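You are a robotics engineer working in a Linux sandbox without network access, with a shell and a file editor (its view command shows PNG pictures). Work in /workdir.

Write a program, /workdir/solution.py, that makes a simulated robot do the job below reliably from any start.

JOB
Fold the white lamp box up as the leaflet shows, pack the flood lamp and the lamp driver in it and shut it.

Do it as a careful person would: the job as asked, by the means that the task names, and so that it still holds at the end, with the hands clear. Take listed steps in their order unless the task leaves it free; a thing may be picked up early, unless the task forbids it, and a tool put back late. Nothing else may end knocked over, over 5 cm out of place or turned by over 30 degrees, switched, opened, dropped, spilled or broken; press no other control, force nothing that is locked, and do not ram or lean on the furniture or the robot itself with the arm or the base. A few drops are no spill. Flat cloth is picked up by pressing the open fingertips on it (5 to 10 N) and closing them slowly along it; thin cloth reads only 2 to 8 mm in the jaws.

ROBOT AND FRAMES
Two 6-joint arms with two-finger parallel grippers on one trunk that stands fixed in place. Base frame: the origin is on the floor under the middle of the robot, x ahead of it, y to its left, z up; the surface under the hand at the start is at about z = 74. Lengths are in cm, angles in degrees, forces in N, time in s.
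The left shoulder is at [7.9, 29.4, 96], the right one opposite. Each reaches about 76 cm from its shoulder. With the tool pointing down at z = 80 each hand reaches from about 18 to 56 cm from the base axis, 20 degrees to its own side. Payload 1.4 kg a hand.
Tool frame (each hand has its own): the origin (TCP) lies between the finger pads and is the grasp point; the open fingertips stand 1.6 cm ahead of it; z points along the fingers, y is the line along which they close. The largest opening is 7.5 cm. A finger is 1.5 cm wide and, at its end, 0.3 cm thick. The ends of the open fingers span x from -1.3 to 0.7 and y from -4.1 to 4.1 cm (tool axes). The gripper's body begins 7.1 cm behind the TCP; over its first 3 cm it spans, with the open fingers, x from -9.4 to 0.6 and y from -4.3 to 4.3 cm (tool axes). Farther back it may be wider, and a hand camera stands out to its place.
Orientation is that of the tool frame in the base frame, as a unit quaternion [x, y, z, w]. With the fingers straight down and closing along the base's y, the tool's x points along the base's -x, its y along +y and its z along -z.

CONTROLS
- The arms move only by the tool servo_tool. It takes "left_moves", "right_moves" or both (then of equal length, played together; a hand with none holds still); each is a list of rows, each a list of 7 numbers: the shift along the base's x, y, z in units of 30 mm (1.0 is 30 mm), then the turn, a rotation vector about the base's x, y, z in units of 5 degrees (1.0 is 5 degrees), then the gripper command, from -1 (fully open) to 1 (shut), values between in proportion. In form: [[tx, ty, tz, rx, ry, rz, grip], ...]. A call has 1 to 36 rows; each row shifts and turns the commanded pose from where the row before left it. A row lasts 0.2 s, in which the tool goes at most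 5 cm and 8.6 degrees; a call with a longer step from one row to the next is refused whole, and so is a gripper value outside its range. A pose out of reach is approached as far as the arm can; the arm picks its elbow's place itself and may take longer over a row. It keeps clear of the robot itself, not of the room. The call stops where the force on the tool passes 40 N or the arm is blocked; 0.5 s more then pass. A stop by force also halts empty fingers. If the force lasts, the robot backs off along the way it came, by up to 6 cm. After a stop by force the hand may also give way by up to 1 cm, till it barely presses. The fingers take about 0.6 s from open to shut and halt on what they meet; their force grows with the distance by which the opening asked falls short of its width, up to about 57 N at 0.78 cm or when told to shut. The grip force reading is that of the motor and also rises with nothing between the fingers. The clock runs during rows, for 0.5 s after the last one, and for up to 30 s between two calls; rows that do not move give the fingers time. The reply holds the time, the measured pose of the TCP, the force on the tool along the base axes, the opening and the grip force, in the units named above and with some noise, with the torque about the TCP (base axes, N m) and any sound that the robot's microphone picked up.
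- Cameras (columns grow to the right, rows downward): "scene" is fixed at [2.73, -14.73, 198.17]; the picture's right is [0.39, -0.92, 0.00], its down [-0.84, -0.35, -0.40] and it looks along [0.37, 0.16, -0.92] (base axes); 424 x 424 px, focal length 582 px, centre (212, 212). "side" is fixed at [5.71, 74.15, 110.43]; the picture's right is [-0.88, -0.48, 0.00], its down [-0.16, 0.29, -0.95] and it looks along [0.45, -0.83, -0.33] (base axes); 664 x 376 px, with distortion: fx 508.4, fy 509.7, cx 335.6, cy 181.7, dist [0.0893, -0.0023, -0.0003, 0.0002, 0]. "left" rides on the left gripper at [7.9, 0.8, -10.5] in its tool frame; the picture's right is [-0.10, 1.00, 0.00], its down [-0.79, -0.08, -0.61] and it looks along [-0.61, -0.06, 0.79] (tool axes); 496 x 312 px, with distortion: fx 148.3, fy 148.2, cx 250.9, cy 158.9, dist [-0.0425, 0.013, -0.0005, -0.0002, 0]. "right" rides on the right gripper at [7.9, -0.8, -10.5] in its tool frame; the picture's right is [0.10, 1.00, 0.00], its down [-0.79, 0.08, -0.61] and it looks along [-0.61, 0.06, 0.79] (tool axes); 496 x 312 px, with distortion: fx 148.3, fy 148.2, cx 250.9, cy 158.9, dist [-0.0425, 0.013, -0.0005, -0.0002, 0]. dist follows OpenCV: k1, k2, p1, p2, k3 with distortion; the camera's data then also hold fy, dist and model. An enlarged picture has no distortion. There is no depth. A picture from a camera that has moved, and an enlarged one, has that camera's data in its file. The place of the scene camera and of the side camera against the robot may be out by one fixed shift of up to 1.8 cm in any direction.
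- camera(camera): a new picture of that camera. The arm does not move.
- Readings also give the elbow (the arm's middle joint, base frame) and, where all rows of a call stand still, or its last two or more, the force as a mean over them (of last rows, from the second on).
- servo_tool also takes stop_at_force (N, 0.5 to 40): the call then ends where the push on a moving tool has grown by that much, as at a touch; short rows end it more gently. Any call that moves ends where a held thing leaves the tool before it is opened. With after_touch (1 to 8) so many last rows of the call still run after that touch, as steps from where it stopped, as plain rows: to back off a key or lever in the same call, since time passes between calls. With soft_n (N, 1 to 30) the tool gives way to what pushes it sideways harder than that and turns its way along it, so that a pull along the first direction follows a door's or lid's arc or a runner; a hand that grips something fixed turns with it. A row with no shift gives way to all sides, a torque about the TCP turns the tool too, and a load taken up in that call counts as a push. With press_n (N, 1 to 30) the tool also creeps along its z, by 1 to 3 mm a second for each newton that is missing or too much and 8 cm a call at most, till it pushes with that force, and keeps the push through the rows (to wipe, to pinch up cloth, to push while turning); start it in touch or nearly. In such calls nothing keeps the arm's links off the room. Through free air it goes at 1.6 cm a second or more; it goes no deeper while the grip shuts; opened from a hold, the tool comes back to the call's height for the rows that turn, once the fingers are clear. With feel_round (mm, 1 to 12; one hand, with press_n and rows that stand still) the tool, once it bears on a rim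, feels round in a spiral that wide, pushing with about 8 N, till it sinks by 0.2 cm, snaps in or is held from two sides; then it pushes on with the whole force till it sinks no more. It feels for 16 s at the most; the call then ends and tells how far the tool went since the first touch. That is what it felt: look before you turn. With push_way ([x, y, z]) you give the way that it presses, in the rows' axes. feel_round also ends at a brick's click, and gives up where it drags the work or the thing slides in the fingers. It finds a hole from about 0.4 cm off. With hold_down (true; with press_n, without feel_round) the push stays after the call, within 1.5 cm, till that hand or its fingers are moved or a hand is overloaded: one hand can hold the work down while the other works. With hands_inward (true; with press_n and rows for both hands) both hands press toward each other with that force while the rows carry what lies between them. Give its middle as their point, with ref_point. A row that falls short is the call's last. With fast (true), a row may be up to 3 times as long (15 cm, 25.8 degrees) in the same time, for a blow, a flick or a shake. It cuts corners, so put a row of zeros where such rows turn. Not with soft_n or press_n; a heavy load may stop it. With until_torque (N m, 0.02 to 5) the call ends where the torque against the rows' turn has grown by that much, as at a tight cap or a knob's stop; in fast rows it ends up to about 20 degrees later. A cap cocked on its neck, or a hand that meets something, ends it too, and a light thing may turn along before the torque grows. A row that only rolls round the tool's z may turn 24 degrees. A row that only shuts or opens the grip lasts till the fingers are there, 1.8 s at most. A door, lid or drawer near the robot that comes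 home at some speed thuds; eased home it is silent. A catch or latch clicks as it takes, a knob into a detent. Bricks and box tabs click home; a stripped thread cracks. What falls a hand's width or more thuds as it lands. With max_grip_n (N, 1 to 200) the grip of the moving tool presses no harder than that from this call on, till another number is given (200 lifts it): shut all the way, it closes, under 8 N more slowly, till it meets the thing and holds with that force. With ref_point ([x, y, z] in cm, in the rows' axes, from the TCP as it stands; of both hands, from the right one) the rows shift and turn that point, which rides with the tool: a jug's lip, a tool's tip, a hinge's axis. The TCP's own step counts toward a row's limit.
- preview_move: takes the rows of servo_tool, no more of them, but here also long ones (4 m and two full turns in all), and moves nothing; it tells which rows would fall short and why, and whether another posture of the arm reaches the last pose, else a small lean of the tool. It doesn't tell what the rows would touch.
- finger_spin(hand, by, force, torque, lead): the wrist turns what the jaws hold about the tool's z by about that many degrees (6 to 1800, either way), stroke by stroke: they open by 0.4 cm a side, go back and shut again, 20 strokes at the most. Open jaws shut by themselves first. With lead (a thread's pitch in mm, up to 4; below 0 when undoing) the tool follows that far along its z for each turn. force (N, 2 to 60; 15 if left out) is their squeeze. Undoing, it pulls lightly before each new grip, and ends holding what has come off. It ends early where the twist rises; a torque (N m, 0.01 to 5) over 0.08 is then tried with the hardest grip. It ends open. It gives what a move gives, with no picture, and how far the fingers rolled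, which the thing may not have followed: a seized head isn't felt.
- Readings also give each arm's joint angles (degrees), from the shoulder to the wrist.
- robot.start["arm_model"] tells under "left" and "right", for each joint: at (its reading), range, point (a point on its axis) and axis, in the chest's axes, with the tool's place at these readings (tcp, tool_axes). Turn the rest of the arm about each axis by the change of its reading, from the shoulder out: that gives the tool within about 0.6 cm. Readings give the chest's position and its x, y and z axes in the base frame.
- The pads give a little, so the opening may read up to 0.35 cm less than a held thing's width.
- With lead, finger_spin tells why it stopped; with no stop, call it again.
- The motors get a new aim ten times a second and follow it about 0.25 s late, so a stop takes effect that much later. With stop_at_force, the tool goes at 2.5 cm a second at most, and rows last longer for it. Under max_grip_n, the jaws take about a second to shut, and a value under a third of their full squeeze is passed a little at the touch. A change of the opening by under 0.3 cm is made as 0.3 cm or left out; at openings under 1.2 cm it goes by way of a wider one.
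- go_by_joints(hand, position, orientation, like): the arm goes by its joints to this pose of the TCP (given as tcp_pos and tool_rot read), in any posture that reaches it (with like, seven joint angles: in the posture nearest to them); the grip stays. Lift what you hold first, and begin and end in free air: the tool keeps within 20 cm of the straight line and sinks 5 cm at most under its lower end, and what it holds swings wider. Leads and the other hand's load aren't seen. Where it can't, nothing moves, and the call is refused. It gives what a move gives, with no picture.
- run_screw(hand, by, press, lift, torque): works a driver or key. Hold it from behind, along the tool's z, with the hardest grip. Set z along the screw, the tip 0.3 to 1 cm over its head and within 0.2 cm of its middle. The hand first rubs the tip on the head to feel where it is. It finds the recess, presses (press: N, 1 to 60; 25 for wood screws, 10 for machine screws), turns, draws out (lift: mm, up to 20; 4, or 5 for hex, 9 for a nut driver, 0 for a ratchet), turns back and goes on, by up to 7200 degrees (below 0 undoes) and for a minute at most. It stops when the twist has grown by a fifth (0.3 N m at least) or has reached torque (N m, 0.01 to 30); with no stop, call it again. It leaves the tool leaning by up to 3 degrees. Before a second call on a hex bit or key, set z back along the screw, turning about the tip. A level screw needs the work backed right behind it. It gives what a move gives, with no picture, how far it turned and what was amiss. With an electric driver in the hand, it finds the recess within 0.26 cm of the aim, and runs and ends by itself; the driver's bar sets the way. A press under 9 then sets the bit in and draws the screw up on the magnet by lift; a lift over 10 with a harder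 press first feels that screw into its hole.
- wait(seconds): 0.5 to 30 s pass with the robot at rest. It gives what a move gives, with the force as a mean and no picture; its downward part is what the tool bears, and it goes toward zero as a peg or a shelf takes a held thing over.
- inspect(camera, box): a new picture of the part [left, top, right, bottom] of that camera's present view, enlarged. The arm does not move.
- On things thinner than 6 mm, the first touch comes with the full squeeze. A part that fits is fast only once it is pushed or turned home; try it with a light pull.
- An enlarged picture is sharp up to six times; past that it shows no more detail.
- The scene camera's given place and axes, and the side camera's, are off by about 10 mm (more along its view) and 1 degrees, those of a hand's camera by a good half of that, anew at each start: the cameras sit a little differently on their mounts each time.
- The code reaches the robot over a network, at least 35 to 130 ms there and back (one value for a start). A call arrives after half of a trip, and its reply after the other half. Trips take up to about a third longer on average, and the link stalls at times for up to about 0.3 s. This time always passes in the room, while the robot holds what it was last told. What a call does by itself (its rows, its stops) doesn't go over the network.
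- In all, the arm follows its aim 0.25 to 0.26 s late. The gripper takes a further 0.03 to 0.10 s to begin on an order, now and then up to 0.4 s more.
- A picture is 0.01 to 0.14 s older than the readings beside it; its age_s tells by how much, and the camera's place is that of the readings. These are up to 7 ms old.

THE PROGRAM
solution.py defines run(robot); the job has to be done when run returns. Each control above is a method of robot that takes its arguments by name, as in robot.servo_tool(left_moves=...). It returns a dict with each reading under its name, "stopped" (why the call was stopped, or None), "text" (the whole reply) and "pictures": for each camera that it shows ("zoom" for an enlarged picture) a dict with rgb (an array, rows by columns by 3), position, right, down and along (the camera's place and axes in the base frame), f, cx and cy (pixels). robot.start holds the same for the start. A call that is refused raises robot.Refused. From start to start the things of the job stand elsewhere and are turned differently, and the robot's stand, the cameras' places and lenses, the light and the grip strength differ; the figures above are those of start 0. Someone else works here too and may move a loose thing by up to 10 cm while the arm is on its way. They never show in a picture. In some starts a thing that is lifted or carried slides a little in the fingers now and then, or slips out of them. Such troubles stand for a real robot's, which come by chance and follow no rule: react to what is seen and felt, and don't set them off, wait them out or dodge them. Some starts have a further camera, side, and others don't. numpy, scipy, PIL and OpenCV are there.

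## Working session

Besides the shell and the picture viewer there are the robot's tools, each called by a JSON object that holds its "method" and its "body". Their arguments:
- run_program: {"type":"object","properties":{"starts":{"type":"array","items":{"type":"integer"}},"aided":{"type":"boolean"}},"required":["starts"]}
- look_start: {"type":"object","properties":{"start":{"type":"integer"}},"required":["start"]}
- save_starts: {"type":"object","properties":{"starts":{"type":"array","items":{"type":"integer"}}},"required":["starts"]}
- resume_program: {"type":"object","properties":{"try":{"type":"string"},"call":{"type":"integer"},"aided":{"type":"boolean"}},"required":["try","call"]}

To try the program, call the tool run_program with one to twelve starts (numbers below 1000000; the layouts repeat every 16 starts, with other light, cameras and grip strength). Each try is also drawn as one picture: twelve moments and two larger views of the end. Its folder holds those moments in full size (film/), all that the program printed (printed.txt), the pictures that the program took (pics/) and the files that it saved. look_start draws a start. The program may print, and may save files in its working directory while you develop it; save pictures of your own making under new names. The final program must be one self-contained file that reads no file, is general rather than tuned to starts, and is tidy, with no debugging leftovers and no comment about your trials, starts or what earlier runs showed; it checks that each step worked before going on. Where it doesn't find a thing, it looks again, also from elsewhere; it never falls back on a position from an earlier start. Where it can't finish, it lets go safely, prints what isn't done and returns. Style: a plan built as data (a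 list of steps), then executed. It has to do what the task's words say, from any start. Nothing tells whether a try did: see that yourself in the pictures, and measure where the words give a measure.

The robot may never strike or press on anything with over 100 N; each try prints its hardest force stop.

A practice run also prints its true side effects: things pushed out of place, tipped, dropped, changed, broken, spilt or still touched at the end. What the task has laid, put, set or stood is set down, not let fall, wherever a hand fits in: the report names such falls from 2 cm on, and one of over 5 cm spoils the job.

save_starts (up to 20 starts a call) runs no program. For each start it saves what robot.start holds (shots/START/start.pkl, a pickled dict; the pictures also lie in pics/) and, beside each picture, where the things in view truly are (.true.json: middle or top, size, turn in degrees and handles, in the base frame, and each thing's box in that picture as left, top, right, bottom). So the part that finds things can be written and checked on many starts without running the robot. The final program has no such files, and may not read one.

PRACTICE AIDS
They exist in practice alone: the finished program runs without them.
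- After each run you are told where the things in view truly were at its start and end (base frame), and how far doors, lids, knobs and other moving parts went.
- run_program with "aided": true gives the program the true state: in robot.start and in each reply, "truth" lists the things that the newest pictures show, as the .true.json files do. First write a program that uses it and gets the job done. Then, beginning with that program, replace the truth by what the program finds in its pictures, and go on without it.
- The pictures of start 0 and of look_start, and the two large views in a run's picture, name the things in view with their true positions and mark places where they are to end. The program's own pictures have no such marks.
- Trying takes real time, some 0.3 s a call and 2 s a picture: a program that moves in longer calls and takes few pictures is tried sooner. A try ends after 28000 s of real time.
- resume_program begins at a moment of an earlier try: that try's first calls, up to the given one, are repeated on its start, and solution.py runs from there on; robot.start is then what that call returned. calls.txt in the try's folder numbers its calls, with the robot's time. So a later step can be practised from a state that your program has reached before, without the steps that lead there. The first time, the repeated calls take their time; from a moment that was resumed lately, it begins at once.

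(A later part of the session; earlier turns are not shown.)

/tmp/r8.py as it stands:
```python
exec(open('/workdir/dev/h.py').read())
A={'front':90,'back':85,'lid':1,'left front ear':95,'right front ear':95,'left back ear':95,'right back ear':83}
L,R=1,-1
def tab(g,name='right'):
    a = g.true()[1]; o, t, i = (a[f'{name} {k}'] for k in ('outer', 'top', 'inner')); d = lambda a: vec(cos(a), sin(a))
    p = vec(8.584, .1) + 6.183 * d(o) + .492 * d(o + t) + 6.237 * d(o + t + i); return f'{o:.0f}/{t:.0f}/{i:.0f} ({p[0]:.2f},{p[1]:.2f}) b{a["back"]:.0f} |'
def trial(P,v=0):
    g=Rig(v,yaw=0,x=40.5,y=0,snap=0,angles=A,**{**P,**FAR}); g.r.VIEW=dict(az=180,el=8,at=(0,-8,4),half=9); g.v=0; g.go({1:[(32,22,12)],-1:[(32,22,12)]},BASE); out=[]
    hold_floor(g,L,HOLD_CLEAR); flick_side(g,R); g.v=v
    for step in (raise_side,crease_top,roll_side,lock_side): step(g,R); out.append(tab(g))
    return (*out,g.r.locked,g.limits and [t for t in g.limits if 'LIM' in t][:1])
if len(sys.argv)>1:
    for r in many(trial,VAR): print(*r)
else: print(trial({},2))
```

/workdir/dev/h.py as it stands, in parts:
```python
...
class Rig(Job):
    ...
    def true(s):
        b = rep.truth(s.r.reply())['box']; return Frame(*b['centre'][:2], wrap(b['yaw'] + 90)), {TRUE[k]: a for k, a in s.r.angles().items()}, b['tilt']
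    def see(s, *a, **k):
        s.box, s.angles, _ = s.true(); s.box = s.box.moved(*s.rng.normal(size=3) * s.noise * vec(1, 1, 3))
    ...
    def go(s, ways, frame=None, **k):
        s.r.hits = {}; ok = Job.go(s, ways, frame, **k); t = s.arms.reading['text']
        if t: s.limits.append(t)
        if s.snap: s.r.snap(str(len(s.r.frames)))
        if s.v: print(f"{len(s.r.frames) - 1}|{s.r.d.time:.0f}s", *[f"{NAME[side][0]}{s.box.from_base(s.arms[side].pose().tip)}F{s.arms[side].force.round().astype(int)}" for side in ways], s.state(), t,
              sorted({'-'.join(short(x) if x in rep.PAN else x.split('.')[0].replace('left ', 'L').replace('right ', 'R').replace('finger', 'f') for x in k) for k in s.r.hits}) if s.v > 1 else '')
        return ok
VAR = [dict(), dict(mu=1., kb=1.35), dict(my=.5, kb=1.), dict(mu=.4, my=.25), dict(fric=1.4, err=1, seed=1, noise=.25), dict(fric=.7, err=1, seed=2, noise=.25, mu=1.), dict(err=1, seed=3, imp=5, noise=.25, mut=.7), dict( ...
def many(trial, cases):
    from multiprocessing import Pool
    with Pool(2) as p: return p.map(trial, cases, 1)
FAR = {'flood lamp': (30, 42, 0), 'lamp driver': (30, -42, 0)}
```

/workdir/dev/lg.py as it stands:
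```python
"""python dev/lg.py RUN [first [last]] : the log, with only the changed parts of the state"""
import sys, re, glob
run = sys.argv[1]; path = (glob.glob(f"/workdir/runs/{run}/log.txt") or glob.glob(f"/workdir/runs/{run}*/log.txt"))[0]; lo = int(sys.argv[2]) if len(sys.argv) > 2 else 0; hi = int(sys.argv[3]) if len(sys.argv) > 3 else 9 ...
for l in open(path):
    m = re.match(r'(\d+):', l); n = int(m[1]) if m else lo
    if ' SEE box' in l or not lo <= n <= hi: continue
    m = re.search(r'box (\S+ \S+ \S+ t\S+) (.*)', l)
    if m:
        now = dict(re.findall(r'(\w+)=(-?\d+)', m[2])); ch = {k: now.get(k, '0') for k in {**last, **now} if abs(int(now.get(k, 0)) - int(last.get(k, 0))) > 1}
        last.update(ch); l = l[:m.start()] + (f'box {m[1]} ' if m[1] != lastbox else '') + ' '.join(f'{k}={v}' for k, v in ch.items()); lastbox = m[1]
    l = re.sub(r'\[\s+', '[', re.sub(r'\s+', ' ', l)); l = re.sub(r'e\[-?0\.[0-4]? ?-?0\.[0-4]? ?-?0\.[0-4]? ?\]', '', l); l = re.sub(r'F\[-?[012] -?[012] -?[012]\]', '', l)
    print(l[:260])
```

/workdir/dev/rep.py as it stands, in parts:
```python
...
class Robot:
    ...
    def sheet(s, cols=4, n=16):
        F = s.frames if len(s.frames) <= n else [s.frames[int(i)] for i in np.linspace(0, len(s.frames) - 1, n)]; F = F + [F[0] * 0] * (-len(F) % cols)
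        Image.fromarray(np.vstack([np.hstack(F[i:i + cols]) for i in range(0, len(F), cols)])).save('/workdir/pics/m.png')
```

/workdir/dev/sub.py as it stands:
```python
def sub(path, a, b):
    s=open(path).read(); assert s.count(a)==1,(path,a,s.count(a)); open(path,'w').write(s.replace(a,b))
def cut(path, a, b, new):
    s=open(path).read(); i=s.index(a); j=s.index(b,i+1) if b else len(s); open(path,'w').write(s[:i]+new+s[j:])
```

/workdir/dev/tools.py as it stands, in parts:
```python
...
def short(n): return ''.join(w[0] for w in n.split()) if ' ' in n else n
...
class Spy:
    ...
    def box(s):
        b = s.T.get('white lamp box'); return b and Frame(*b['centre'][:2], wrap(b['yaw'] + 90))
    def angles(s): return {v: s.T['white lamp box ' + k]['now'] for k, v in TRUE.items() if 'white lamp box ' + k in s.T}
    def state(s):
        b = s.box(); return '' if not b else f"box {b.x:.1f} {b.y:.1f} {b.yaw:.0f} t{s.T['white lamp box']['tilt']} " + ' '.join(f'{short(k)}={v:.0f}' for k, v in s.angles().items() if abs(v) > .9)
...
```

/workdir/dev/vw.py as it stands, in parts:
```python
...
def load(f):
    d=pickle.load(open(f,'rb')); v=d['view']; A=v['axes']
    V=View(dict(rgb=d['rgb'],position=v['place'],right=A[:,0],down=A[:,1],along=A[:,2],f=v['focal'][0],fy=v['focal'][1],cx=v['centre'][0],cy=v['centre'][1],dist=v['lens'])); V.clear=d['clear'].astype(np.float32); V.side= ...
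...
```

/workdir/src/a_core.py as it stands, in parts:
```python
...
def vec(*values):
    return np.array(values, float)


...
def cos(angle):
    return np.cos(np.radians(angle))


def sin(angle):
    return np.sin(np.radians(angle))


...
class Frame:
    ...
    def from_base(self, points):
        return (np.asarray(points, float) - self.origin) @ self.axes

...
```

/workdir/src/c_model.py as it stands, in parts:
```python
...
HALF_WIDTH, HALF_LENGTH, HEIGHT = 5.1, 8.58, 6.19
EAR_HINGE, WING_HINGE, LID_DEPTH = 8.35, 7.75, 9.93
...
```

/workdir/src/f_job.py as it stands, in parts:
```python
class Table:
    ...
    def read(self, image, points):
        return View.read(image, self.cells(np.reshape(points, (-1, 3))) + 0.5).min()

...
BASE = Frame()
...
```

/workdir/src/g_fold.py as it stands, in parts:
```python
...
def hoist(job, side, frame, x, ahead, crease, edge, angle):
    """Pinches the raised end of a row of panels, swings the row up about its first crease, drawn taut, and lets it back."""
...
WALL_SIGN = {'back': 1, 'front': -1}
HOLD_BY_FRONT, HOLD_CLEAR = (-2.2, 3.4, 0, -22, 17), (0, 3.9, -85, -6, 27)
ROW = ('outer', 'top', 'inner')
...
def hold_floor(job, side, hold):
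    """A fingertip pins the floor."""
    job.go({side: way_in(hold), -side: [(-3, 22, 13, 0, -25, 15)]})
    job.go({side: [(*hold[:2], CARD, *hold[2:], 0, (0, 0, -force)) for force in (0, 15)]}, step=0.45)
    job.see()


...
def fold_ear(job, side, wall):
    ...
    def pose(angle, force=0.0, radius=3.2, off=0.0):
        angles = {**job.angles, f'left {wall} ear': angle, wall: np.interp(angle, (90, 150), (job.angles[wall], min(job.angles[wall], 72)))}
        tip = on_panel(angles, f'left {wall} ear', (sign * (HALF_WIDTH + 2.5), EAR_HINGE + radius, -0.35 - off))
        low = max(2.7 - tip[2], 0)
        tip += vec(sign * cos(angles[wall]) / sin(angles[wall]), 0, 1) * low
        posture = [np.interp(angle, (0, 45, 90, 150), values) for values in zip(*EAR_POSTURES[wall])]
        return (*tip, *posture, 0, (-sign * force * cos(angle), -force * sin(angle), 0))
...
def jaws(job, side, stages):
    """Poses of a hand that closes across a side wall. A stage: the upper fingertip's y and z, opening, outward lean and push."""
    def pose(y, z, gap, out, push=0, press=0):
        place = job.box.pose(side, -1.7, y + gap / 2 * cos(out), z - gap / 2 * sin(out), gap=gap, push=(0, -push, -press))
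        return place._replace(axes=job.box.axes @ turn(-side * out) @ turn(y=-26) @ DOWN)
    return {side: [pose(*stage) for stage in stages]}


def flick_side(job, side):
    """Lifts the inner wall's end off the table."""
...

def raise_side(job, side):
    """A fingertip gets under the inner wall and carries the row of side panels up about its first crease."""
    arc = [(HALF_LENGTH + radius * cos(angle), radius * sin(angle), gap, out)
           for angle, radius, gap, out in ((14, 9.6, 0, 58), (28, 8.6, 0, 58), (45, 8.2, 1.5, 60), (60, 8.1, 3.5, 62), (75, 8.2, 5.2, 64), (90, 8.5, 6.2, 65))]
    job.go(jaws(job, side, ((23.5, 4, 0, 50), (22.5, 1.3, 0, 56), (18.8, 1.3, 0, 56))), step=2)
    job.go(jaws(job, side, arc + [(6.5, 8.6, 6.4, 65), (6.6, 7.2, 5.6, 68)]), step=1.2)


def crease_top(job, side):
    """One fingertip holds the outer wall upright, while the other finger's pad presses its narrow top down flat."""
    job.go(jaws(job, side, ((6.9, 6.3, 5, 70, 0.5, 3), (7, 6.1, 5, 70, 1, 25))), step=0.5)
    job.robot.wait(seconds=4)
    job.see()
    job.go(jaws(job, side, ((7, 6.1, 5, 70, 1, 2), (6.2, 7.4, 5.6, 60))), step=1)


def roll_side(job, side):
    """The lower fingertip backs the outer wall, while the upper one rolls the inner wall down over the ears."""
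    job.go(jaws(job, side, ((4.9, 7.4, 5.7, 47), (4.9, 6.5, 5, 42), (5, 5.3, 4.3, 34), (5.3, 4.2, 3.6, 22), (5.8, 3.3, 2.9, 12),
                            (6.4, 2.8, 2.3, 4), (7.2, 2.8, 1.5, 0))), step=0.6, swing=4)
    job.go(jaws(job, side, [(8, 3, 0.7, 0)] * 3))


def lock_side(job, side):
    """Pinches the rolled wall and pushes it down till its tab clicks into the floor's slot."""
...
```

{"method": "resume_program", "body": {"try": "038_start0", "call": 98, "aided": true}}

```text
start 0: the program ran to its end; ended at 263 s after 15 calls; force stops 0; side effects: sales box is still touched; sales box right front ear is still touched; sales box right inner is still touched; picture: runs/039_start0/film.png
truly, at the start (base frame, cm): white lamp box middle [44.1, 5.0, 74.1], turned -27.0 degrees; flood lamp middle [42.2, 34.8, 75.2], turned 115.0 degrees; white lamp box inside top [44.3, 5.4, 74.2], turned -27.0 degrees; lamp driver middle [49.5, -24.1, 74.9], turned 42.0 degrees; white lamp box left back ear middle [38.3, 16.9, 74.1], turned to 0.0 degrees (shut 90.0, open 0.0); white lamp box left lid wing middle [42.5, 24.2, 74.1], turned to 0.0 degrees (shut 90.0, open 0.0); white lamp box left inner wall middle [27.8, 13.2, 74.1], turned to -0.0 degrees (shut 90.0, open 0.0); white lamp box left wall top middle [30.7, 11.8, 74.1], turned to -0.0 degrees (shut 90.0, open 0.0); white lamp box left outer wall middle [33.7, 10.3, 74.1], turned to -0.0 degrees (shut 90.0, open 0.0); white lamp box front wall middle [40.4, -2.3, 74.1], turned to 0.0 degrees (shut 90.0, open 0.0); white lamp box left front ear middle [31.1, 2.6, 74.1], turned to -0.0 degrees (shut 90.0, open 0.0); white lamp box back wall middle [47.8, 12.4, 74.1], turned to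 -0.0 degrees (shut 90.0, open 0.0); white lamp box lid middle [51.4, 19.6, 74.1], turned to -0.0 degrees (shut 90.0, open 0.0); white lamp box right front ear middle [50.0, -6.9, 74.1], turned to -0.0 degrees (shut 90.0, open 0.0); white lamp box tuck flap middle [54.9, 26.5, 74.1], turned to -0.0 degrees (shut 90.0, open 0.0); white lamp box right outer wall middle [54.6, -0.2, 74.1], turned to -0.0 degrees (shut 90.0, open 0.0)
truly, at the end (base frame, cm): white lamp box middle [40.6, 0.2, 74.1], turned -88.0 degrees; flood lamp middle [38.7, 35.0, 75.2], turned -179.0 degrees; white lamp box inside top [41.0, 0.2, 74.2], turned -88.0 degrees; lamp driver middle [40.1, -33.0, 74.9], turned 0.0 degrees; white lamp box right front ear middle [38.0, -8.2, 77.0], turned to 92.6 degrees (shut 90.0, open 0.0); white lamp box left front ear middle [37.5, 8.5, 77.0], turned to 88.2 degrees (shut 90.0, open 0.0); white lamp box right back ear middle [44.0, -8.4, 77.2], turned to 82.6 degrees (shut 90.0, open 0.0); white lamp box right inner wall middle [41.0, -12.2, 75.4], turned to 153.5 degrees (shut 90.0, open 0.0); white lamp box right outer wall middle [41.0, -11.5, 74.3], turned to 3.4 degrees (shut 90.0, open 0.0); white lamp box front wall middle [35.5, 0.0, 77.2], turned to 91.0 degrees (shut 90.0, open 0.0); white lamp box left outer wall middle [40.2, 11.9, 74.1], turned to 0.1 degrees (shut 90.0, open 0.0); white lamp box back wall middle [45.9, 0.3, 77.2], turned to 85.9 degrees (shut 90.0, open 0.0); white lamp box left back ear middle [44.8, 10.7, 77.1], turned to 20.9 degrees (shut 90.0, open 0.0); white lamp box right wall top middle [41.1, -14.8, 74.5], turned to 6.9 degrees (shut 90.0, open 0.0); white lamp box right lid wing middle [46.9, -9.7, 85.3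], turned to 0.3 degrees (shut 90.0, open 0.0); white lamp box left wall top middle [40.1, 15.2, 74.1], turned to -0.1 degrees (shut 90.0, open 0.0)
truly, parts that move: white lamp box left back ear turns from 90 (shut) to 0 (open) degrees: 0 at the start, -36.3 to 28 on the way, 20.9 at the end; white lamp box left lid wing turns from 90 (shut) to 0 (open) degrees: 0 at the start, -0.3 to 0.3 on the way, -0.2 at the end; white lamp box left inner wall turns from 90 (shut) to 0 (open) degrees: -0 at the start, -0.1 to -0 on the way, -0 at the end; white lamp box left wall top turns from 90 (shut) to 0 (open) degrees: -0 at the start, -0.1 to -0 on the way, -0.1 at the end; white lamp box left outer wall turns from 90 (shut) to 0 (open) degrees: -0 at the start, -0 to 0.2 on the way, 0.1 at the end; white lamp box front wall turns from 90 (shut) to 0 (open) degrees: 0 at the start, 0 to 153.3 on the way, 91 at the end; white lamp box left front ear turns from 90 (shut) to 0 (open) degrees: -0 at the start, -27.6 to 157.8 on the way, 88.2 at the end; white lamp box back wall turns from 90 (shut) to 0 (open) degrees: -0 at the start, -0 to 155.1 on the way, 85.9 at the end
```

```bash
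cd /workdir; python dev/lg.py 039_start0 | cut -c1-200
```

```text
99:243s r[-2.2 -22.5 1.3] box 40.6 0.1 2 t0 front=91 back=86 lid=-2 tuck=3 lfe=88 lbe=21 rfe=86 rbe=83
100:246s r[-2.2 -21. -0.3]e[0.3 0.6 -0.3]F[-1 -11 4] 
101:248s r[-2.3 -16.2 5.1] box 40.6 0.2 2 t0 rt=9 ri=74
102:250s r[-2.5 -23.9 4.9] rt=0 ri=35
103:252s r[-1.8 -23.4 4. ] 
104:253s r[-2. -22.4 1.1] 
105:254s r[-2.1 -18.6 1.2] 
106:255s r[-1.8 -18. 2. ] rt=2 ri=38 ro=2
107:256s r[-1.7 -16.4 3.7] rt=6 ri=51 ro=11
108:258s r[-1.6 -15. 4.9] rt=10 ri=68 ro=20
109:259s r[-1.5 -13.6 5.6] rt=12 ri=85 ro=18
110:260s r[-1.3 -12.3 5.7] ri=115 ro=13
111:261s r[-1.5 -10. 5.8] rt=9 ri=139 ro=5
112:262s r[-1.7 -7.8 6. ] rt=7 ri=147 ro=3
113:263s r[-1.6 -7.5 5. ] rfe=93 ri=154
```

```bash
cd /workdir && python - <<'EOF'
exec(open('/workdir/dev/sub.py').read())
cut('src/g_fold.py','def raise_side','def crease_top','''def raise_side(job, side):
    """A fingertip gets in under the inner wall, pushes the outer wall upright and then climbs over its top."""
    arc = [(HALF_LENGTH + radius * cos(angle), radius * sin(angle), gap, 64)
           for angle, radius, gap in ((16, 7.2, 0), (27, 5.8, 0), (45, 5, 0), (65, 4.8, 0), (88, 4.8, 1.5), (87, 6.8, 4), (90, 8.5, 6.2))]
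    job.go(jaws(job, side, ((23.5, 4, 0, 50), (22.5, 1.2, 0, 60), (17.6, 1.1, 0, 63))), step=2)
    job.go(jaws(job, side, arc + [(6.5, 8.6, 6.4, 65), (6.6, 7.2, 5.6, 68)]), step=1.2)


''')
EOF
sed -i "s/'back':85/'back':94/; s/'front':90/'front':94/" /tmp/r8.py; python /tmp/r8.py all
```

```text
0/20/146 (9.19,1.83) b86 | -0/14/130 (10.18,3.86) b84 | 0/9/95 (13.76,6.25) b84 | 0/9/95 (13.76,6.25) b84 | set() []
0/15/151 (9.20,1.79) b78 | -0/12/132 (10.23,3.90) b78 | 0/7/95 (13.97,6.28) b78 | 0/7/95 (13.97,6.28) b78 | set() []
90/22/53 (2.32,8.34) b83 | 81/48/43 (3.10,7.53) b84 | 90/73/105 (7.89,0.19) b84 | 89/94/87 (8.14,0.02) b85 | {'right'} []
-0/15/150 (9.22,1.85) b90 | -0/11/133 (10.22,3.88) b90 | 0/7/95 (13.97,6.26) b90 | 0/7/95 (13.97,6.26) b90 | set() []
-0/49/119 (8.99,1.76) b86 | -0/39/109 (9.84,3.70) b71 | 0/30/79 (13.16,6.26) b71 | 0/30/79 (13.16,6.26) b71 | set() []
0/21/146 (9.13,1.65) b78 | -0/16/132 (9.98,3.58) b78 | 0/10/94 (13.67,6.23) b78 | 0/10/94 (13.67,6.23) b78 | set() []
90/18/64 (2.21,7.60) b83 | 75/41/55 (3.79,7.43) b84 | 90/65/114 (8.13,0.25) b84 | 90/62/118 (8.15,0.28) b84 | set() []
-0/11/152 (9.30,2.07) b86 | -0/11/129 (10.44,4.17) b74 | 0/7/95 (13.97,6.27) b74 | 0/7/95 (13.97,6.27) b74 | set() []
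```

```bash
cd /workdir && cat >> dev/h.py <<'EOF'
class slow:
    def __init__(s, job): s.job = job
    def __enter__(s):
        go = s.job.go
        def each(ways, frame=None, **k):
            for n in range(max(map(len, ways.values()))): ok = go({side: [w[min(n, len(w) - 1)]] for side, w in ways.items()}, frame, **k)
            return ok
        s.job.go = each
    def __exit__(s, *a): del s.job.go
EOF
cat > /tmp/r9.py <<'EOF'
exec(open('/tmp/r8.py').read().split('def trial')[0])
g=Rig(0,yaw=0,x=40.5,y=0,snap=0,angles=A,**FAR); g.r.VIEW=dict(az=180,el=3,at=(0,-14,4),half=9); g.go({1:[(32,22,12)],-1:[(32,22,12)]},BASE)
hold_floor(g,L,HOLD_CLEAR); flick_side(g,R); g.v=2; g.snap=1; st=g.state; g.state=lambda: st().split('rbe')[1]
with slow(g): raise_side(g,R)
g.r.sheet(4,12)
EOF
python /tmp/r9.py
```

```text
0|18s r[ -1.8 -23.5   3.9]F[0 0 0] =81 ri=35   ['box-Lf-1', 'box-Lf1']
1|19s r[ -1.8 -22.5   1.2]F[0 0 0] =81 ri=35   ['box-Lf-1', 'box-Lf1']
2|20s r[ -1.8 -17.6   1.1]F[0 0 0] =81 ri=36   ['Rf1-riw', 'box-Lf-1', 'box-Lf1']
3|21s r[ -1.9 -15.9   1.6]F[-1 -3  0] =81 ro=6 rt=8 ri=58   ['Rf1-riw', 'box-Lf-1', 'box-Lf1']
4|22s r[ -1.8 -14.8   2. ]F[-3 -7  2] =81 ro=8 rt=18 ri=116   ['Rf-1-riw', 'Rf1-riw', 'box-Lf-1', 'box-Lf1']
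5|23s r[ -1.6 -12.4   3.4]F[ 0 -2  0] =81 ro=10 rt=16 ri=124   ['Rf-1-riw', 'box-Lf-1', 'box-Lf1']
6|24s r[ -1.6 -10.8   4.3]F[ 0 -1  0] =81 ro=11 rt=16 ri=125   ['Rf-1-riw', 'box-Lf-1', 'box-Lf1']
7|25s r[-1.7 -9.1  4.2]F[0 0 0] =81 rt=14 ri=136   ['Rf-1-riw', 'Rf1-rfe', 'box-Lf-1', 'box-Lf1']
8|26s r[-1.7 -9.1  6.1]F[0 2 2] =81 rt=7 ri=133   ['Rf-1-riw', 'box-Lf-1', 'box-Lf1']
9|26s r[-1.8 -9.   7.4]F[0 3 3] =81 rt=4 ri=132   ['Rf-1-riw', 'box-Lf-1', 'box-Lf1']
10|27s r[-1.6 -7.8  6. ]F[0 0 1] =81 rt=12 ri=142   ['Rf-1-riw', 'box-Lf-1', 'box-Lf1']
11|28s r[-1.6 -7.5  5. ]F[0 1 1] =81 rt=12 ri=149   ['Rf-1-riw', 'box-Lf-1', 'box-Lf1']
```

View /workdir/pics/m.png

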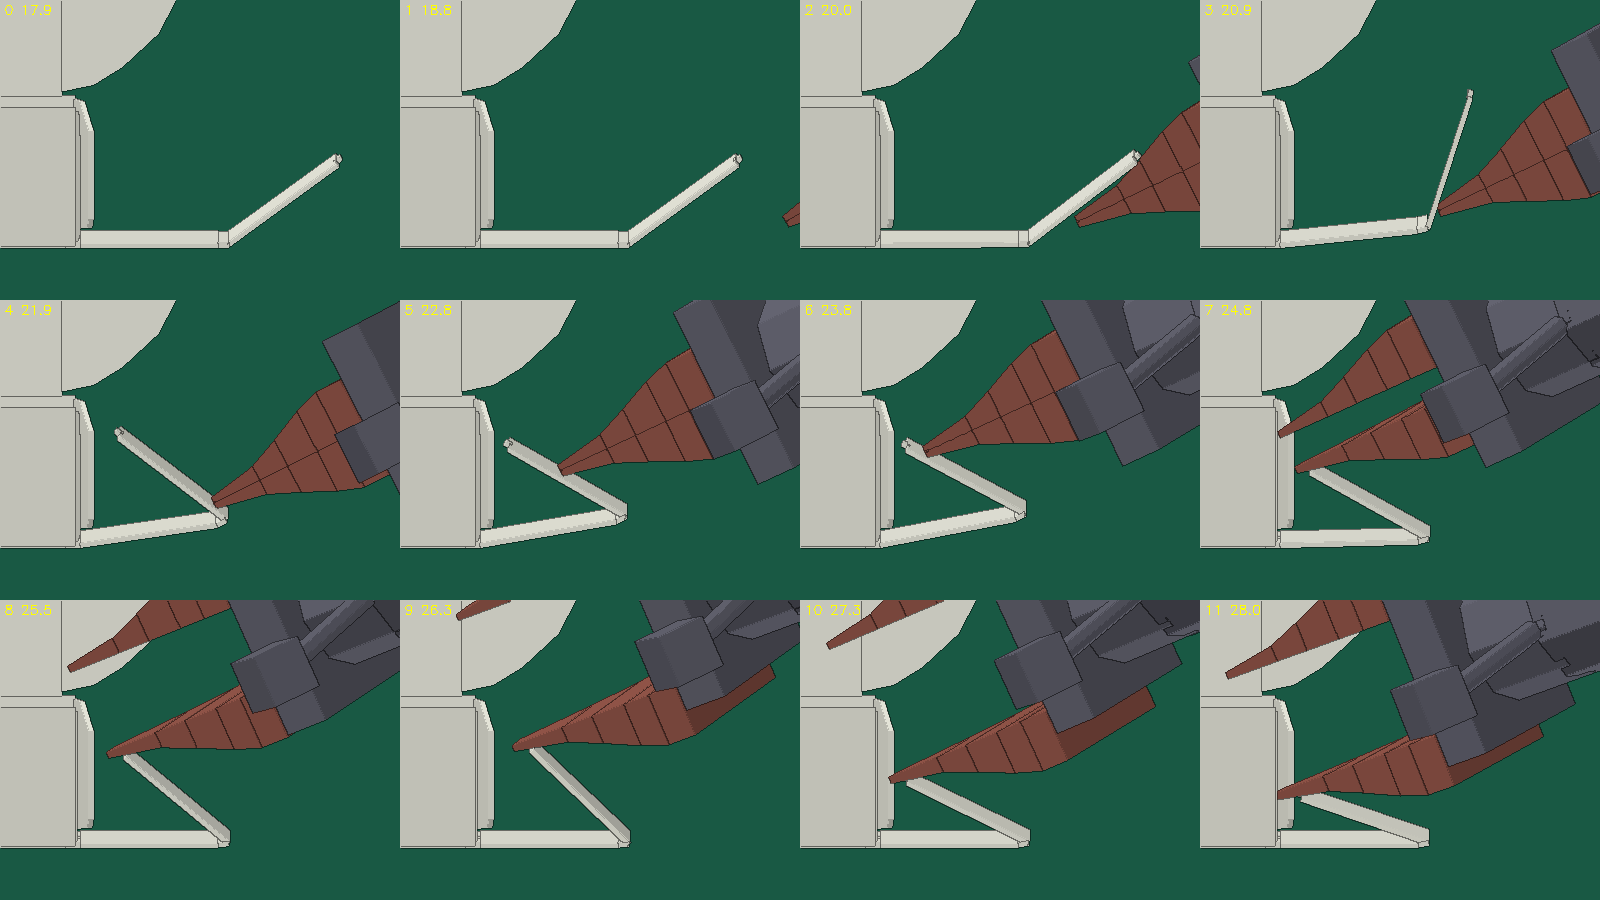

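```bash
cd /workdir && python - <<'EOF'
exec(open('/workdir/dev/sub.py').read())
cut('src/g_fold.py','def raise_side','def crease_top','''def lift_side(job, side):
    hoist(job, side, job.box, -2, -24, HALF_LENGTH, 21.3, 80)
    job.see()


def raise_side(job, side):
    """A fingertip pushes the outer wall upright and then climbs over its top."""
    arc = [(HALF_LENGTH + radius * cos(angle), radius * sin(angle), gap, 64)
           for angle, radius, gap in ((25, 4.8, 0), (45, 4.6, 0), (65, 4.6, 0), (88, 4.8, 1.5), (87, 6.8, 4), (90, 8.5, 6.2))]
    job.go(jaws(job, side, ((23, 9, 0, 45), (21, 3, 0, 60), (15, 1.7, 0, 64))))
    job.go(jaws(job, side, arc + [(6.5, 8.6, 6.4, 65), (6.6, 7.2, 5.6, 68)]), step=1.2)


''')
EOF
sed -i "s/in (raise_side,/in (lift_side,raise_side,/" /tmp/r8.py; python /tmp/r8.py all
```

```text
37/-1/25 (16.90,9.60) b84 | 90/12/69 (2.31,7.73) b83 | 80/40/54 (3.24,7.20) b84 | 90/66/113 (8.12,0.24) b84 | 90/62/118 (8.15,0.28) b84 | set() []
37/-1/25 (16.87,9.63) b78 | 91/10/69 (2.27,7.86) b78 | 84/32/56 (2.89,7.62) b79 | 90/54/124 (7.99,0.33) b79 | 90/57/123 (8.16,0.31) b81 | set() []
37/-0/23 (16.99,9.55) b84 | 90/24/53 (2.26,8.11) b84 | 81/49/43 (3.05,7.35) b84 | 90/73/105 (7.89,0.19) b84 | 89/94/87 (8.15,0.02) b85 | {'right'} []
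36/-1/24 (17.12,9.44) b86 | 90/11/73 (2.24,7.35) b85 | 85/40/55 (2.65,6.68) b85 | 90/67/113 (8.14,0.24) b85 | 90/62/118 (8.15,0.28) b85 | set() []
39/-1/24 (16.75,9.75) b84 | 90/14/64 (2.31,8.03) b83 | 86/40/56 (2.48,6.41) b84 | 90/65/115 (8.14,0.25) b84 | 90/62/118 (8.15,0.27) b84 | set() []
37/-1/26 (16.94,9.56) b78 | 91/11/66 (2.23,7.97) b78 | 75/35/60 (3.87,7.65) b79 | 90/56/122 (8.00,0.32) b79 | 90/60/120 (8.15,0.29) b81 | set() []
36/0/24 (17.00,9.51) b84 | 90/18/60 (2.27,8.00) b83 | 77/43/53 (3.54,7.35) b84 | 90/69/111 (8.15,0.22) b84 | 90/62/118 (8.15,0.28) b84 | set() []
38/-1/24 (16.88,9.64) b84 | 91/-1/24 (5.95,12.46) b82 | 91/-1/24 (5.98,12.47) b83 | 90/7/25 (5.19,12.07) b83 | 90/6/39 (4.07,11.18) b83 | set() []
```

```bash
cd /workdir && sed -i "s/(0, 3.9, -85, -6, 27)/(-0.5, 3.9, -85, -14, 27)/" src/g_fold.py && cat > /tmp/r8.py <<'EOF'
exec(open('/workdir/dev/h.py').read())
A={'front':90,'back':90,'lid':1,'left front ear':90,'right front ear':88,'left back ear':92,'right back ear':84}
L,R=1,-1
def tab(g,name='right'):
    a = g.true()[1]; o, t, i = (a[f'{name} {k}'] for k in ('outer', 'top', 'inner')); d = lambda a: vec(cos(a), sin(a))
    p = vec(8.584, .1) + 6.183 * d(o) + .492 * d(o + t) + 6.237 * d(o + t + i); return f'{o:.0f}/{t:.0f}/{i:.0f} ({p[0]:.2f},{p[1]:.2f}) b{a["back"]:.0f} |'
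def trial(P,v=0):
    g=Rig(v,yaw=0,x=40.5,y=0,snap=0,angles=A,**{**P,**FAR}); g.r.VIEW=dict(az=180,el=8,at=(0,-8,4),half=9); g.v=0; g.go({1:[(32,22,12)],-1:[(32,22,12)]},BASE); out=[]
    g.r.top[:2]=np.radians(165); g.r.ref[:2]=np.radians(85)
    hold_floor(g,L,HOLD_CLEAR); flick_side(g,R); g.v=v
    for step in (lift_side,raise_side,crease_top,roll_side,lock_side): step(g,R); out.append(tab(g))
    return (*out[1:],g.r.locked,g.limits and [t for t in g.limits if 'LIM' in t][:1])
if sys.argv[1]=='all':
    for r in many(trial,VAR): print(*r)
else: print(trial(VAR[int(sys.argv[1])],2))
EOF
python /tmp/r8.py all; python /tmp/r8.py 7 | cut -c1-220 | head -9
```

```text
90/13/69 (2.26,7.65) b84 | 79/39/55 (3.29,7.31) b84 | 90/65/115 (8.13,0.26) b84 | 90/61/119 (8.15,0.28) b84 | set() []
90/13/69 (2.27,7.67) b84 | 79/39/55 (3.33,7.33) b84 | 90/65/115 (8.14,0.26) b84 | 90/61/119 (8.15,0.28) b84 | set() []
90/22/52 (2.32,8.34) b84 | 81/49/42 (3.01,7.41) b84 | 90/73/105 (7.88,0.19) b84 | 89/93/87 (8.15,0.02) b85 | {'right'} []
90/11/73 (2.25,7.32) b85 | 84/41/55 (2.75,6.70) b85 | 90/68/112 (8.14,0.23) b85 | 90/66/114 (8.15,0.25) b85 | set() []
90/14/64 (2.31,8.00) b84 | 86/41/56 (2.45,6.28) b84 | 90/65/115 (8.14,0.25) b84 | 90/64/116 (8.15,0.26) b84 | set() []
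90/12/66 (2.32,7.99) b84 | 71/41/57 (4.26,7.54) b84 | 90/65/114 (8.01,0.26) b84 | 90/72/108 (8.14,0.20) b84 | set() []
90/19/59 (2.26,7.95) b84 | 78/44/52 (3.48,7.36) b84 | 90/70/110 (8.15,0.22) b84 | 90/62/118 (8.15,0.28) b84 | set() []
104/-0/25 (3.10,11.47) b72 | 93/5/51 (2.79,9.94) b46 | 107/-11/111 (1.20,3.68) b46 | 127/-18/128 (1.34,0.25) b14 | set() []
-1|18s r[ -2.1 -19.2   2.3]F[0 0 0] 40.5 0.0 0 t0 front=85 back=86 lfe=88 lbe=90 rfe=86 rbe=82 ri=38   ['box-Lf-1']
-1|20s r[ -2.  -18.5   3. ]F[ 0 -3  2] 40.5 0.0 0 t0 front=85 back=86 lfe=88 lbe=90 rfe=86 rbe=82 ri=43   ['Rf-1-riw', 'Rf1-riw', 'box-Lf-1']
-1|23s r[ -1.5 -15.1   8.9]F[ 3  6 -6] 40.5 -0.0 -0 t0 front=85 back=84 lfe=88 lbe=90 rfe=87 rbe=84 ro=46 rt=-2 ri=22   ['Rf-1-riw', 'Rf1-riw', 'box-Lf-1', 'box-Lf1']
-1|25s r[ -1.9 -17.1  12.2]F[0 0 0] 40.5 -0.0 -0 t0 front=85 back=84 lfe=88 lbe=90 rfe=87 rbe=84 ro=38 ri=24   ['Rf-1-riw', 'box-Lf-1']
-1|27s r[ -1.8 -15.    1.7]F[0 0 0] 40.5 -0.0 -0 t0 front=85 back=84 lfe=88 lbe=90 rfe=87 rbe=84 ro=38 ri=24   ['box-Lf-1']
-1|30s r[-1.8 -9.2  3.2]F[-1 -8 -2] 40.7 0.1 1 t0 front=72 back=72 lfe=88 lbe=90 rfe=161 rbe=162 ro=104 ri=25   ['Rf-1-table', 'Rf1-riw', 'Rf1-row', 'Rf1-rwt', 'box-Lf-1', 'box-Lf1']
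-1|32s r[-1.9 -8.6  2.4]F[ 1 -2 23] 40.7 0.1 1 t0 front=53 back=46 lfe=88 lbe=90 rfe=123 rbe=119 ro=111 ri=25   ['Rf-1-row', 'Rf-1-table', 'Rf1-row', 'Rf1-rwt', 'box-Lf-1']
-1|38s r[-1.3 -7.5  5.5]F[1 0 1] 40.7 0.1 1 t0 front=63 back=46 lfe=88 lbe=90 rfe=97 rbe=95 ro=93 rt=5 ri=51   ['Rf-1-table', 'Rf1-riw', 'Rf1-row', 'Rf1-rwt', 'box-Lf-1']
-1|42s r[-1.1 -5.9  5.5]F[-6 -2 16] 40.7 0.1 1 t0 front=59 back=46 lfe=88 lbe=90 rfe=122 rbe=114 ro=108 rt=3 ri=99   ['Rf-1-row', 'Rf1-riw', 'box-Lf-1']
```

```bash
cd /workdir && python - <<'EOF'
exec(open('/workdir/dev/sub.py').read())
cut('src/g_fold.py','def lift_side','def crease_top','''def lift_side(job, side):
    hoist(job, side, job.box, -2, -24, HALF_LENGTH, 21.3, 92)
    job.see()


def raise_side(job, side):
    """The upper fingertip, on the inner wall, takes the row of side panels upright; the lower one then backs the outer wall."""
    arc = [(HALF_LENGTH + radius * cos(angle), radius * sin(angle), gap, 64)
           for angle, radius, gap in ((45, 8.1, 1.5), (60, 8.2, 3.5), (75, 8.3, 5.2), (90, 8.5, 6.2))]
    job.go(jaws(job, side, ((22, 10, 1, 45), (20, 5.5, 1, 60), (15.5, 4.3, 1, 64))))
    job.go(jaws(job, side, arc + [(6.5, 8.6, 6.4, 65), (6.6, 7.2, 5.6, 68)]), step=1.2)


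''')
sub('src/g_fold.py',"min(job.angles[wall], 72)","min(job.angles[wall], 62)")
sub('src/g_fold.py',"(sign * (HALF_WIDTH + 2.5), EAR_HINGE","(sign * (HALF_WIDTH + np.interp(angle, (90, 150), (2.6, 2.1))), EAR_HINGE")
sub('src/g_fold.py',"low = max(2.7 - tip[2], 0)","low = max(2.9 - tip[2], 0) * (angle < 90)")
EOF
sed -i "s/g.r.top\[:2\]=np.radians(165); g.r.ref\[:2\]=np.radians(85)/g.r.top[:2]=np.radians(176); g.r.ref[:2]=np.radians(88)/" /tmp/r8.py; python /tmp/r8.py all
```

```text
90/11/68 (2.33,7.95) b86 | 79/42/54 (3.29,7.17) b86 | 90/69/111 (8.11,0.23) b86 | 90/65/115 (8.15,0.25) b86 | set() []
90/10/68 (2.34,7.97) b86 | 79/42/54 (3.29,7.15) b86 | 90/69/111 (8.12,0.23) b86 | 90/65/115 (8.15,0.25) b86 | set() []
90/17/54 (2.46,8.67) b86 | 79/51/45 (3.20,7.15) b86 | 90/73/105 (7.89,0.19) b86 | 90/95/85 (8.15,0.00) b86 | {'right'} []
90/11/73 (2.25,7.40) b87 | 85/43/53 (2.63,6.53) b87 | 90/71/110 (8.14,0.21) b87 | 90/75/106 (8.15,0.18) b87 | set() []
90/13/65 (2.32,8.05) b86 | 86/40/58 (2.51,6.26) b86 | 90/64/116 (8.14,0.26) b86 | 90/61/119 (8.15,0.28) b86 | set() []
90/12/67 (2.30,7.89) b85 | 73/39/58 (4.03,7.52) b86 | 90/62/117 (8.02,0.28) b86 | 89/80/101 (8.13,0.14) b86 | set() []
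90/16/63 (2.26,7.85) b86 | 78/40/56 (3.47,7.32) b86 | 90/64/116 (8.14,0.26) b86 | 90/60/120 (8.15,0.29) b86 | set() []
91/4/47 (3.53,10.62) b86 | 79/52/45 (3.21,7.04) b86 | 90/73/106 (8.01,0.19) b86 | 89/94/86 (8.11,0.01) b86 | {'right'} []
```

```bash
cd /workdir && python - <<'EOF'
import json,glob,numpy as np
R={}
for s in range(16):
    T={}
    for f in glob.glob(f'shots/{s}/pics/000_*.true.json'):
        d=json.load(open(f))
        for t in (d['things'] if isinstance(d,dict) else d): T[t['name']]=t
    b=T['white lamp box']; a=np.radians(b['yaw']+90); Rm=np.array([[np.cos(a),-np.sin(a)],[np.sin(a),np.cos(a)]])
    for n,t in T.items():
        if n.startswith('white') and t.get('centre'): R.setdefault(n.replace('left ','').replace('right ',''),[]).append([*np.abs((np.array(t['centre'][:2])-b['centre'][:2])@Rm)]); 
        if s==0 and 'ear' in n: print(t)
for n,v in R.items(): print(n,np.mean(v,0).round(2),len(v))
EOF
cat > /tmp/r9.py <<'EOF'
sys_argv=['','x']
exec(open('/tmp/r8.py').read().split('def trial')[0])
g=Rig(0,yaw=0,x=40.5,y=0,snap=0,angles=A,**FAR); g.go({1:[(32,22,12)],-1:[(32,22,12)]},BASE); g.r.top[:2]=np.radians(176); g.r.ref[:2]=np.radians(88)
hold_floor(g,L,HOLD_CLEAR); flick_side(g,R)
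import mujoco
def con():
    d,m=g.r.d,g.r.m; o={}; w=np.zeros(6)
    for i in range(d.ncon):
        k=tuple(short(m.geom(x).name.rstrip('.')) for x in d.contact.geom[i]); mujoco.mj_contactForce(m,d,i,w)
        if w[0]>.3 and 'table' not in k: print('   ',k,g.box.from_base(d.contact.pos[i]*100).round(2),round(w[0],1))
w0=g.r.wait
def wait(seconds): r=w0(seconds); print(tab(g),g.state()); con(); return r
g.r.wait=wait
for step in (lift_side,raise_side,crease_top,roll_side,lock_side): step(g,R)
EOF
python /tmp/r9.py
```

```text
{'name': 'white lamp box left back ear', 'centre': [38.3, 16.9, 74.1], 'handles': [[36.6, 17.3, 74.1]], 'moves': 'turns', 'axis': [0.45, 0.89, 0.0], 'pivot': [40.4, 16.1, 74.1], 'now': 0.0, 'shut_open': [90.0, 0.0], 'box': [217, 104, 244, 132]}
{'name': 'white lamp box left front ear', 'centre': [31.1, 2.6, 74.1], 'handles': [[29.7, 3.7, 74.1]], 'moves': 'turns', 'axis': [0.45, 0.89, 0.0], 'pivot': [33.0, 1.4, 74.1], 'now': -0.0, 'shut_open': [90.0, 0.0], 'box': [138, 76, 169, 108]}
{'name': 'white lamp box right front ear', 'centre': [50.0, -6.9, 74.1], 'handles': [[51.6, -7.3, 74.1]], 'moves': 'turns', 'axis': [-0.45, -0.89, 0.0], 'pivot': [47.9, -6.1, 74.1], 'now': -0.0, 'shut_open': [90.0, 0.0], 'box': [143, 159, 166, 176]}
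white lamp box [0. 0.] 16
white lamp box back ear [ 8.02 10.59] 25
white lamp box lid wing [16.36 10.05] 14
white lamp box inner wall [ 0.11 18.29] 20
white lamp box wall top [ 0.09 15.03] 25
white lamp box outer wall [ 0.08 11.69] 26
white lamp box front wall [8.17 0.05] 15
white lamp box front ear [ 8.03 10.59] 26
white lamp box back wall [8.22 0.04] 14
white lamp box lid [16.29  0.07] 7
white lamp box tuck flap [24.04  0.11] 6
84/74/43 (3.00,4.19) b86 | 40.5 0.1 0 t0 front=89 back=86 lfe=88 lbe=90 rfe=89 rbe=89 ro=84 rt=74 ri=43 
    ('box', 'lf') [-0.6  4.4  0.2] 19.2
    ('rfe', 'row') [-0.8 -8.6  0.4] 0.5
    ('rfe', 'riw') [-4.9 -8.3  6.1] 11.5
    ('rbe', 'row') [ 0.9 -8.6  0.6] 0.9
    ('rbe', 'riw') [ 4.9 -8.3  6.1] 13.1
    ('row', 'rf') [-2.4 -8.8  0.8] 8.5
    ('rwt', 'rf') [-0.8 -8.9  6.5] 7.9
    ('rwt', 'rf') [-3.5 -8.9  6.5] 7.9
    ('riw', 'rf') [-2.4 -6.9  5.8] 10.1
90/67/113 (8.15,0.24) b86 | 40.5 0.1 0 t0 front=89 back=86 lfe=88 lbe=90 rfe=89 rbe=89 ro=90 rt=67 ri=113 
    ('box', 'lf') [-0.5  4.4  0.2] 19.0
    ('rfe', 'riw') [-4.9 -8.3  6.1] 2.3
    ('rbe', 'row') [ 0.5 -8.5  1. ] 0.3
    ('rbe', 'riw') [ 4.7 -8.3  0.4] 0.4
    ('rbe', 'riw') [ 4.9 -8.3  6.1] 1.8
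    ('row', 'rf') [-0.1 -8.7  6.3] 1.8
    ('row', 'rf') [-0.1 -8.7  6.3] 1.8
    ('row', 'rf') [-3.5 -8.7  4.7] 1.7
    ('row', 'rf') [-2.3 -8.7  2.4] 1.7
    ('row', 'rf') [-3.9 -8.7  6.3] 1.7
    ('row', 'rf') [-4.1 -8.7  6.2] 1.7
    ('row', 'rf') [-3.5 -8.7  4.7] 1.7
    ('row', 'rf') [-0.1 -8.7  6.3] 1.8
    ('riw', 'rf') [-3.5 -8.1  4.7] 2.4
    ('riw', 'rf') [-0.1 -8.1  6.3] 2.2
    ('riw', 'rf') [-4.1 -8.1  6.2] 2.9
    ('riw', 'rf') [-3.5 -8.1  6.5] 2.8
    ('riw', 'rf') [-4.3 -8.1  6.5] 3.0
    ('riw', 'rf') [-3.5 -8.1  6.5] 3.0
```

```bash
cd /workdir && cat > /tmp/r10.py <<'EOF'
exec(open('/tmp/r8.py').read().split('def trial')[0])
import mujoco
def save(g): return mujoco.MjData.__copy__(g.r.d), {k:copy.deepcopy(v) for k,v in vars(g.r).items() if k not in('m','d','start','frames')}, g.r.m.qpos_spring.copy(), g.r.m.jnt_stiffness.copy(), {s:copy.deepcopy(vars(a)) for s,a in g.arms.items()}, g.r.m.actuator_forcerange.copy()
def load(g,S):
    g.r.d=S[0].__copy__(); vars(g.r).update(copy.deepcopy(S[1])); g.r.m.qpos_spring[:]=S[2]; g.r.m.jnt_stiffness[:]=S[3]; g.r.m.actuator_forcerange[:]=S[5]
    for s,a in g.arms.items(): vars(a).update(copy.deepcopy(S[4][s]))
    g.see()
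V=eval(sys.argv[1])
def trial(P):
    g=Rig(0,yaw=0,x=40.5,y=0,snap=0,angles=A,**{**P,**FAR}); g.go({1:[(32,22,12)],-1:[(32,22,12)]},BASE); out=[]
    g.r.top[:2]=np.radians(176); g.r.ref[:2]=np.radians(88)
    hold_floor(g,L,HOLD_CLEAR); flick_side(g,R); lift_side(g,R); raise_side(g,R); S=save(g)
    for y,z,gap,lean,push,press in V:
        load(g,S); g.go(jaws(g,R,((y,z+.3,gap,lean,push/4,3),(y,z,gap,lean,push,press))),step=.5); g.r.wait(4); a=tab(g).split(' ')[0]
        g.go(jaws(g,R,((y,z,gap,lean,1,2),(6.2,7.4,5.6,60))),step=1); roll_side(g,R); b=tab(g).split(' ')[0]; lock_side(g,R); out.append(f'{a} {b} {tab(g).split(" ")[0]}{"*" if g.r.locked else " "}|')
    return out
if __name__=='__main__':
    for r in many(trial,VAR): print(*r)
EOF
time python /tmp/r10.py "[(6.9,5.8,5.3,60,8,22),(6.9,5.8,5.3,60,14,22),(7.2,6,5,64,6,22),(6.7,5.4,5.6,54,12,22)]"
```

```text
89/99/58 90/73/106 90/95/85*| 85/70/56 90/63/117 90/61/119 | 87/85/35 90/73/107 90/79/101 | 87/14/114 90/48/129 90/52/128 |
89/99/58 90/72/106 90/95/85*| 85/70/57 90/63/117 90/60/119 | 86/85/36 90/73/107 90/77/104 | 87/14/115 90/48/129 90/51/128 |
89/99/31 90/73/103 90/96/84*| 88/96/28 90/73/104 90/96/84*| 87/89/32 90/73/104 90/95/85*| 86/72/58 90/73/105 90/95/85*|
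89/99/58 90/74/106 90/96/85*| 87/82/43 90/72/109 90/95/85*| 89/99/49 90/74/106 90/96/85*| 88/37/92 90/49/128 90/52/127 |
88/91/37 90/74/107 90/86/95*| 89/98/54 90/73/105 89/94/86*| 89/98/49 90/72/106 90/94/87*| 86/70/60 90/69/111 90/74/106 |
86/81/44 90/69/110 89/78/102 | 85/64/62 90/59/121 90/55/125 | 83/47/77 90/48/129 90/58/122 | 87/29/100 90/48/129 90/51/128 |
88/94/40 90/74/106 89/94/87*| 89/98/53 90/74/106 89/94/87*| 85/75/47 90/67/113 90/65/115 | 86/15/116 90/49/129 90/50/129 |
86/79/45 90/69/110 90/75/105 | 84/54/73 90/52/127 90/57/123 | 88/93/41 90/72/106 89/95/86*| 87/16/113 90/49/129 90/52/128 |
real	1m13.989s
user	2m21.067s
sys	0m0.166s
```

```bash
cd /workdir && cat > /tmp/r11.py <<'EOF'
__name__='x'; exec(open('/tmp/r10.py').read()); __name__='__main__'
def trial(P):
    g=Rig(0,yaw=0,x=40.5,y=0,snap=0,angles=A,**{**P,**FAR}); g.go({1:[(32,22,12)],-1:[(32,22,12)]},BASE); out=[]
    g.r.top[:2]=np.radians(176); g.r.ref[:2]=np.radians(88)
    hold_floor(g,L,HOLD_CLEAR); flick_side(g,R); lift_side(g,R); S=save(g); T=lambda:tab(g).split(' ')[0]
    for y,z,lean,push,press in V:
        load(g,S); g.go(jaws(g,R,((22, 10, 0, 45), (20, 5.5, 0, 60), (15.5, 4.3, 0, 64))))
        g.go(jaws(g,R,[(HALF_LENGTH+r*cos(a),r*sin(a),0,lean) for a,r in ((45,8.1),(60,8.2),(75,8.3),(90,8.5))]+[(y+.3,8.2,0,lean),(y,7,0,lean)]),step=1.2); a0=T()
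        g.go(jaws(g,R,((y,z+.3,0,lean,push/3,3),(y,z,0,lean,push,press))),step=.5); g.r.wait(4); a=T()
        g.go(jaws(g,R,((y,z,0,lean,1,2),(y+1,7.6,0,lean),(11,9,0,lean),(12,9.5,6,62),(9,8.4,6,62),(6.2,7.4,5.6,60))),step=1.5); roll_side(g,R); b=T(); lock_side(g,R); out.append(f'{a0} {a} {b} {T()}{"*" if g.r.locked else " "}|')
    return out
for r in many(trial,VAR): print(*r)
EOF
time python /tmp/r11.py "[(6.6,6.1,66,4,20),(6.6,6.1,66,9,20),(6.3,6.1,72,6,20)]"
```

```text
90/14/70 88/94/34 90/72/106 89/90/90*| 90/14/70 90/92/48 90/73/106 89/92/89*| 90/14/71 90/85/46 90/73/107 90/81/99 |
90/14/70 88/94/32 90/72/106 89/89/92*| 90/14/70 90/92/48 90/72/106 89/90/91*| 90/14/71 90/85/46 90/73/107 90/80/101 |
90/32/49 89/98/30 90/73/103 90/96/85*| 90/32/49 90/96/30 90/74/103 90/96/85*| 90/30/52 90/87/30 90/73/103 90/96/85*|
90/14/73 89/96/37 90/74/106 90/95/85*| 90/14/73 90/92/48 90/74/106 90/95/85*| 90/14/73 90/85/47 90/73/107 90/95/85*|
90/15/71 89/94/40 90/72/107 90/88/92*| 90/19/65 90/100/42 90/73/105 89/95/86*| 90/15/71 90/85/46 90/72/107 90/81/99 |
90/15/71 89/99/42 90/73/106 89/93/87*| 90/14/74 90/91/49 90/73/107 89/89/91*| 90/14/72 90/93/44 90/73/106 89/94/86*|
90/32/54 89/98/36 90/75/105 89/89/91*| 90/24/57 90/102/38 90/73/106 89/95/86*| 90/29/57 90/95/35 90/73/106 89/90/91*|
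90/13/68 88/90/32 90/73/107 89/93/88*| 90/13/69 90/91/49 90/72/106 89/94/86*| 90/12/70 90/85/46 90/73/107 90/83/97*|
real	1m6.287s
user	2m7.076s
sys	0m0.165s
```

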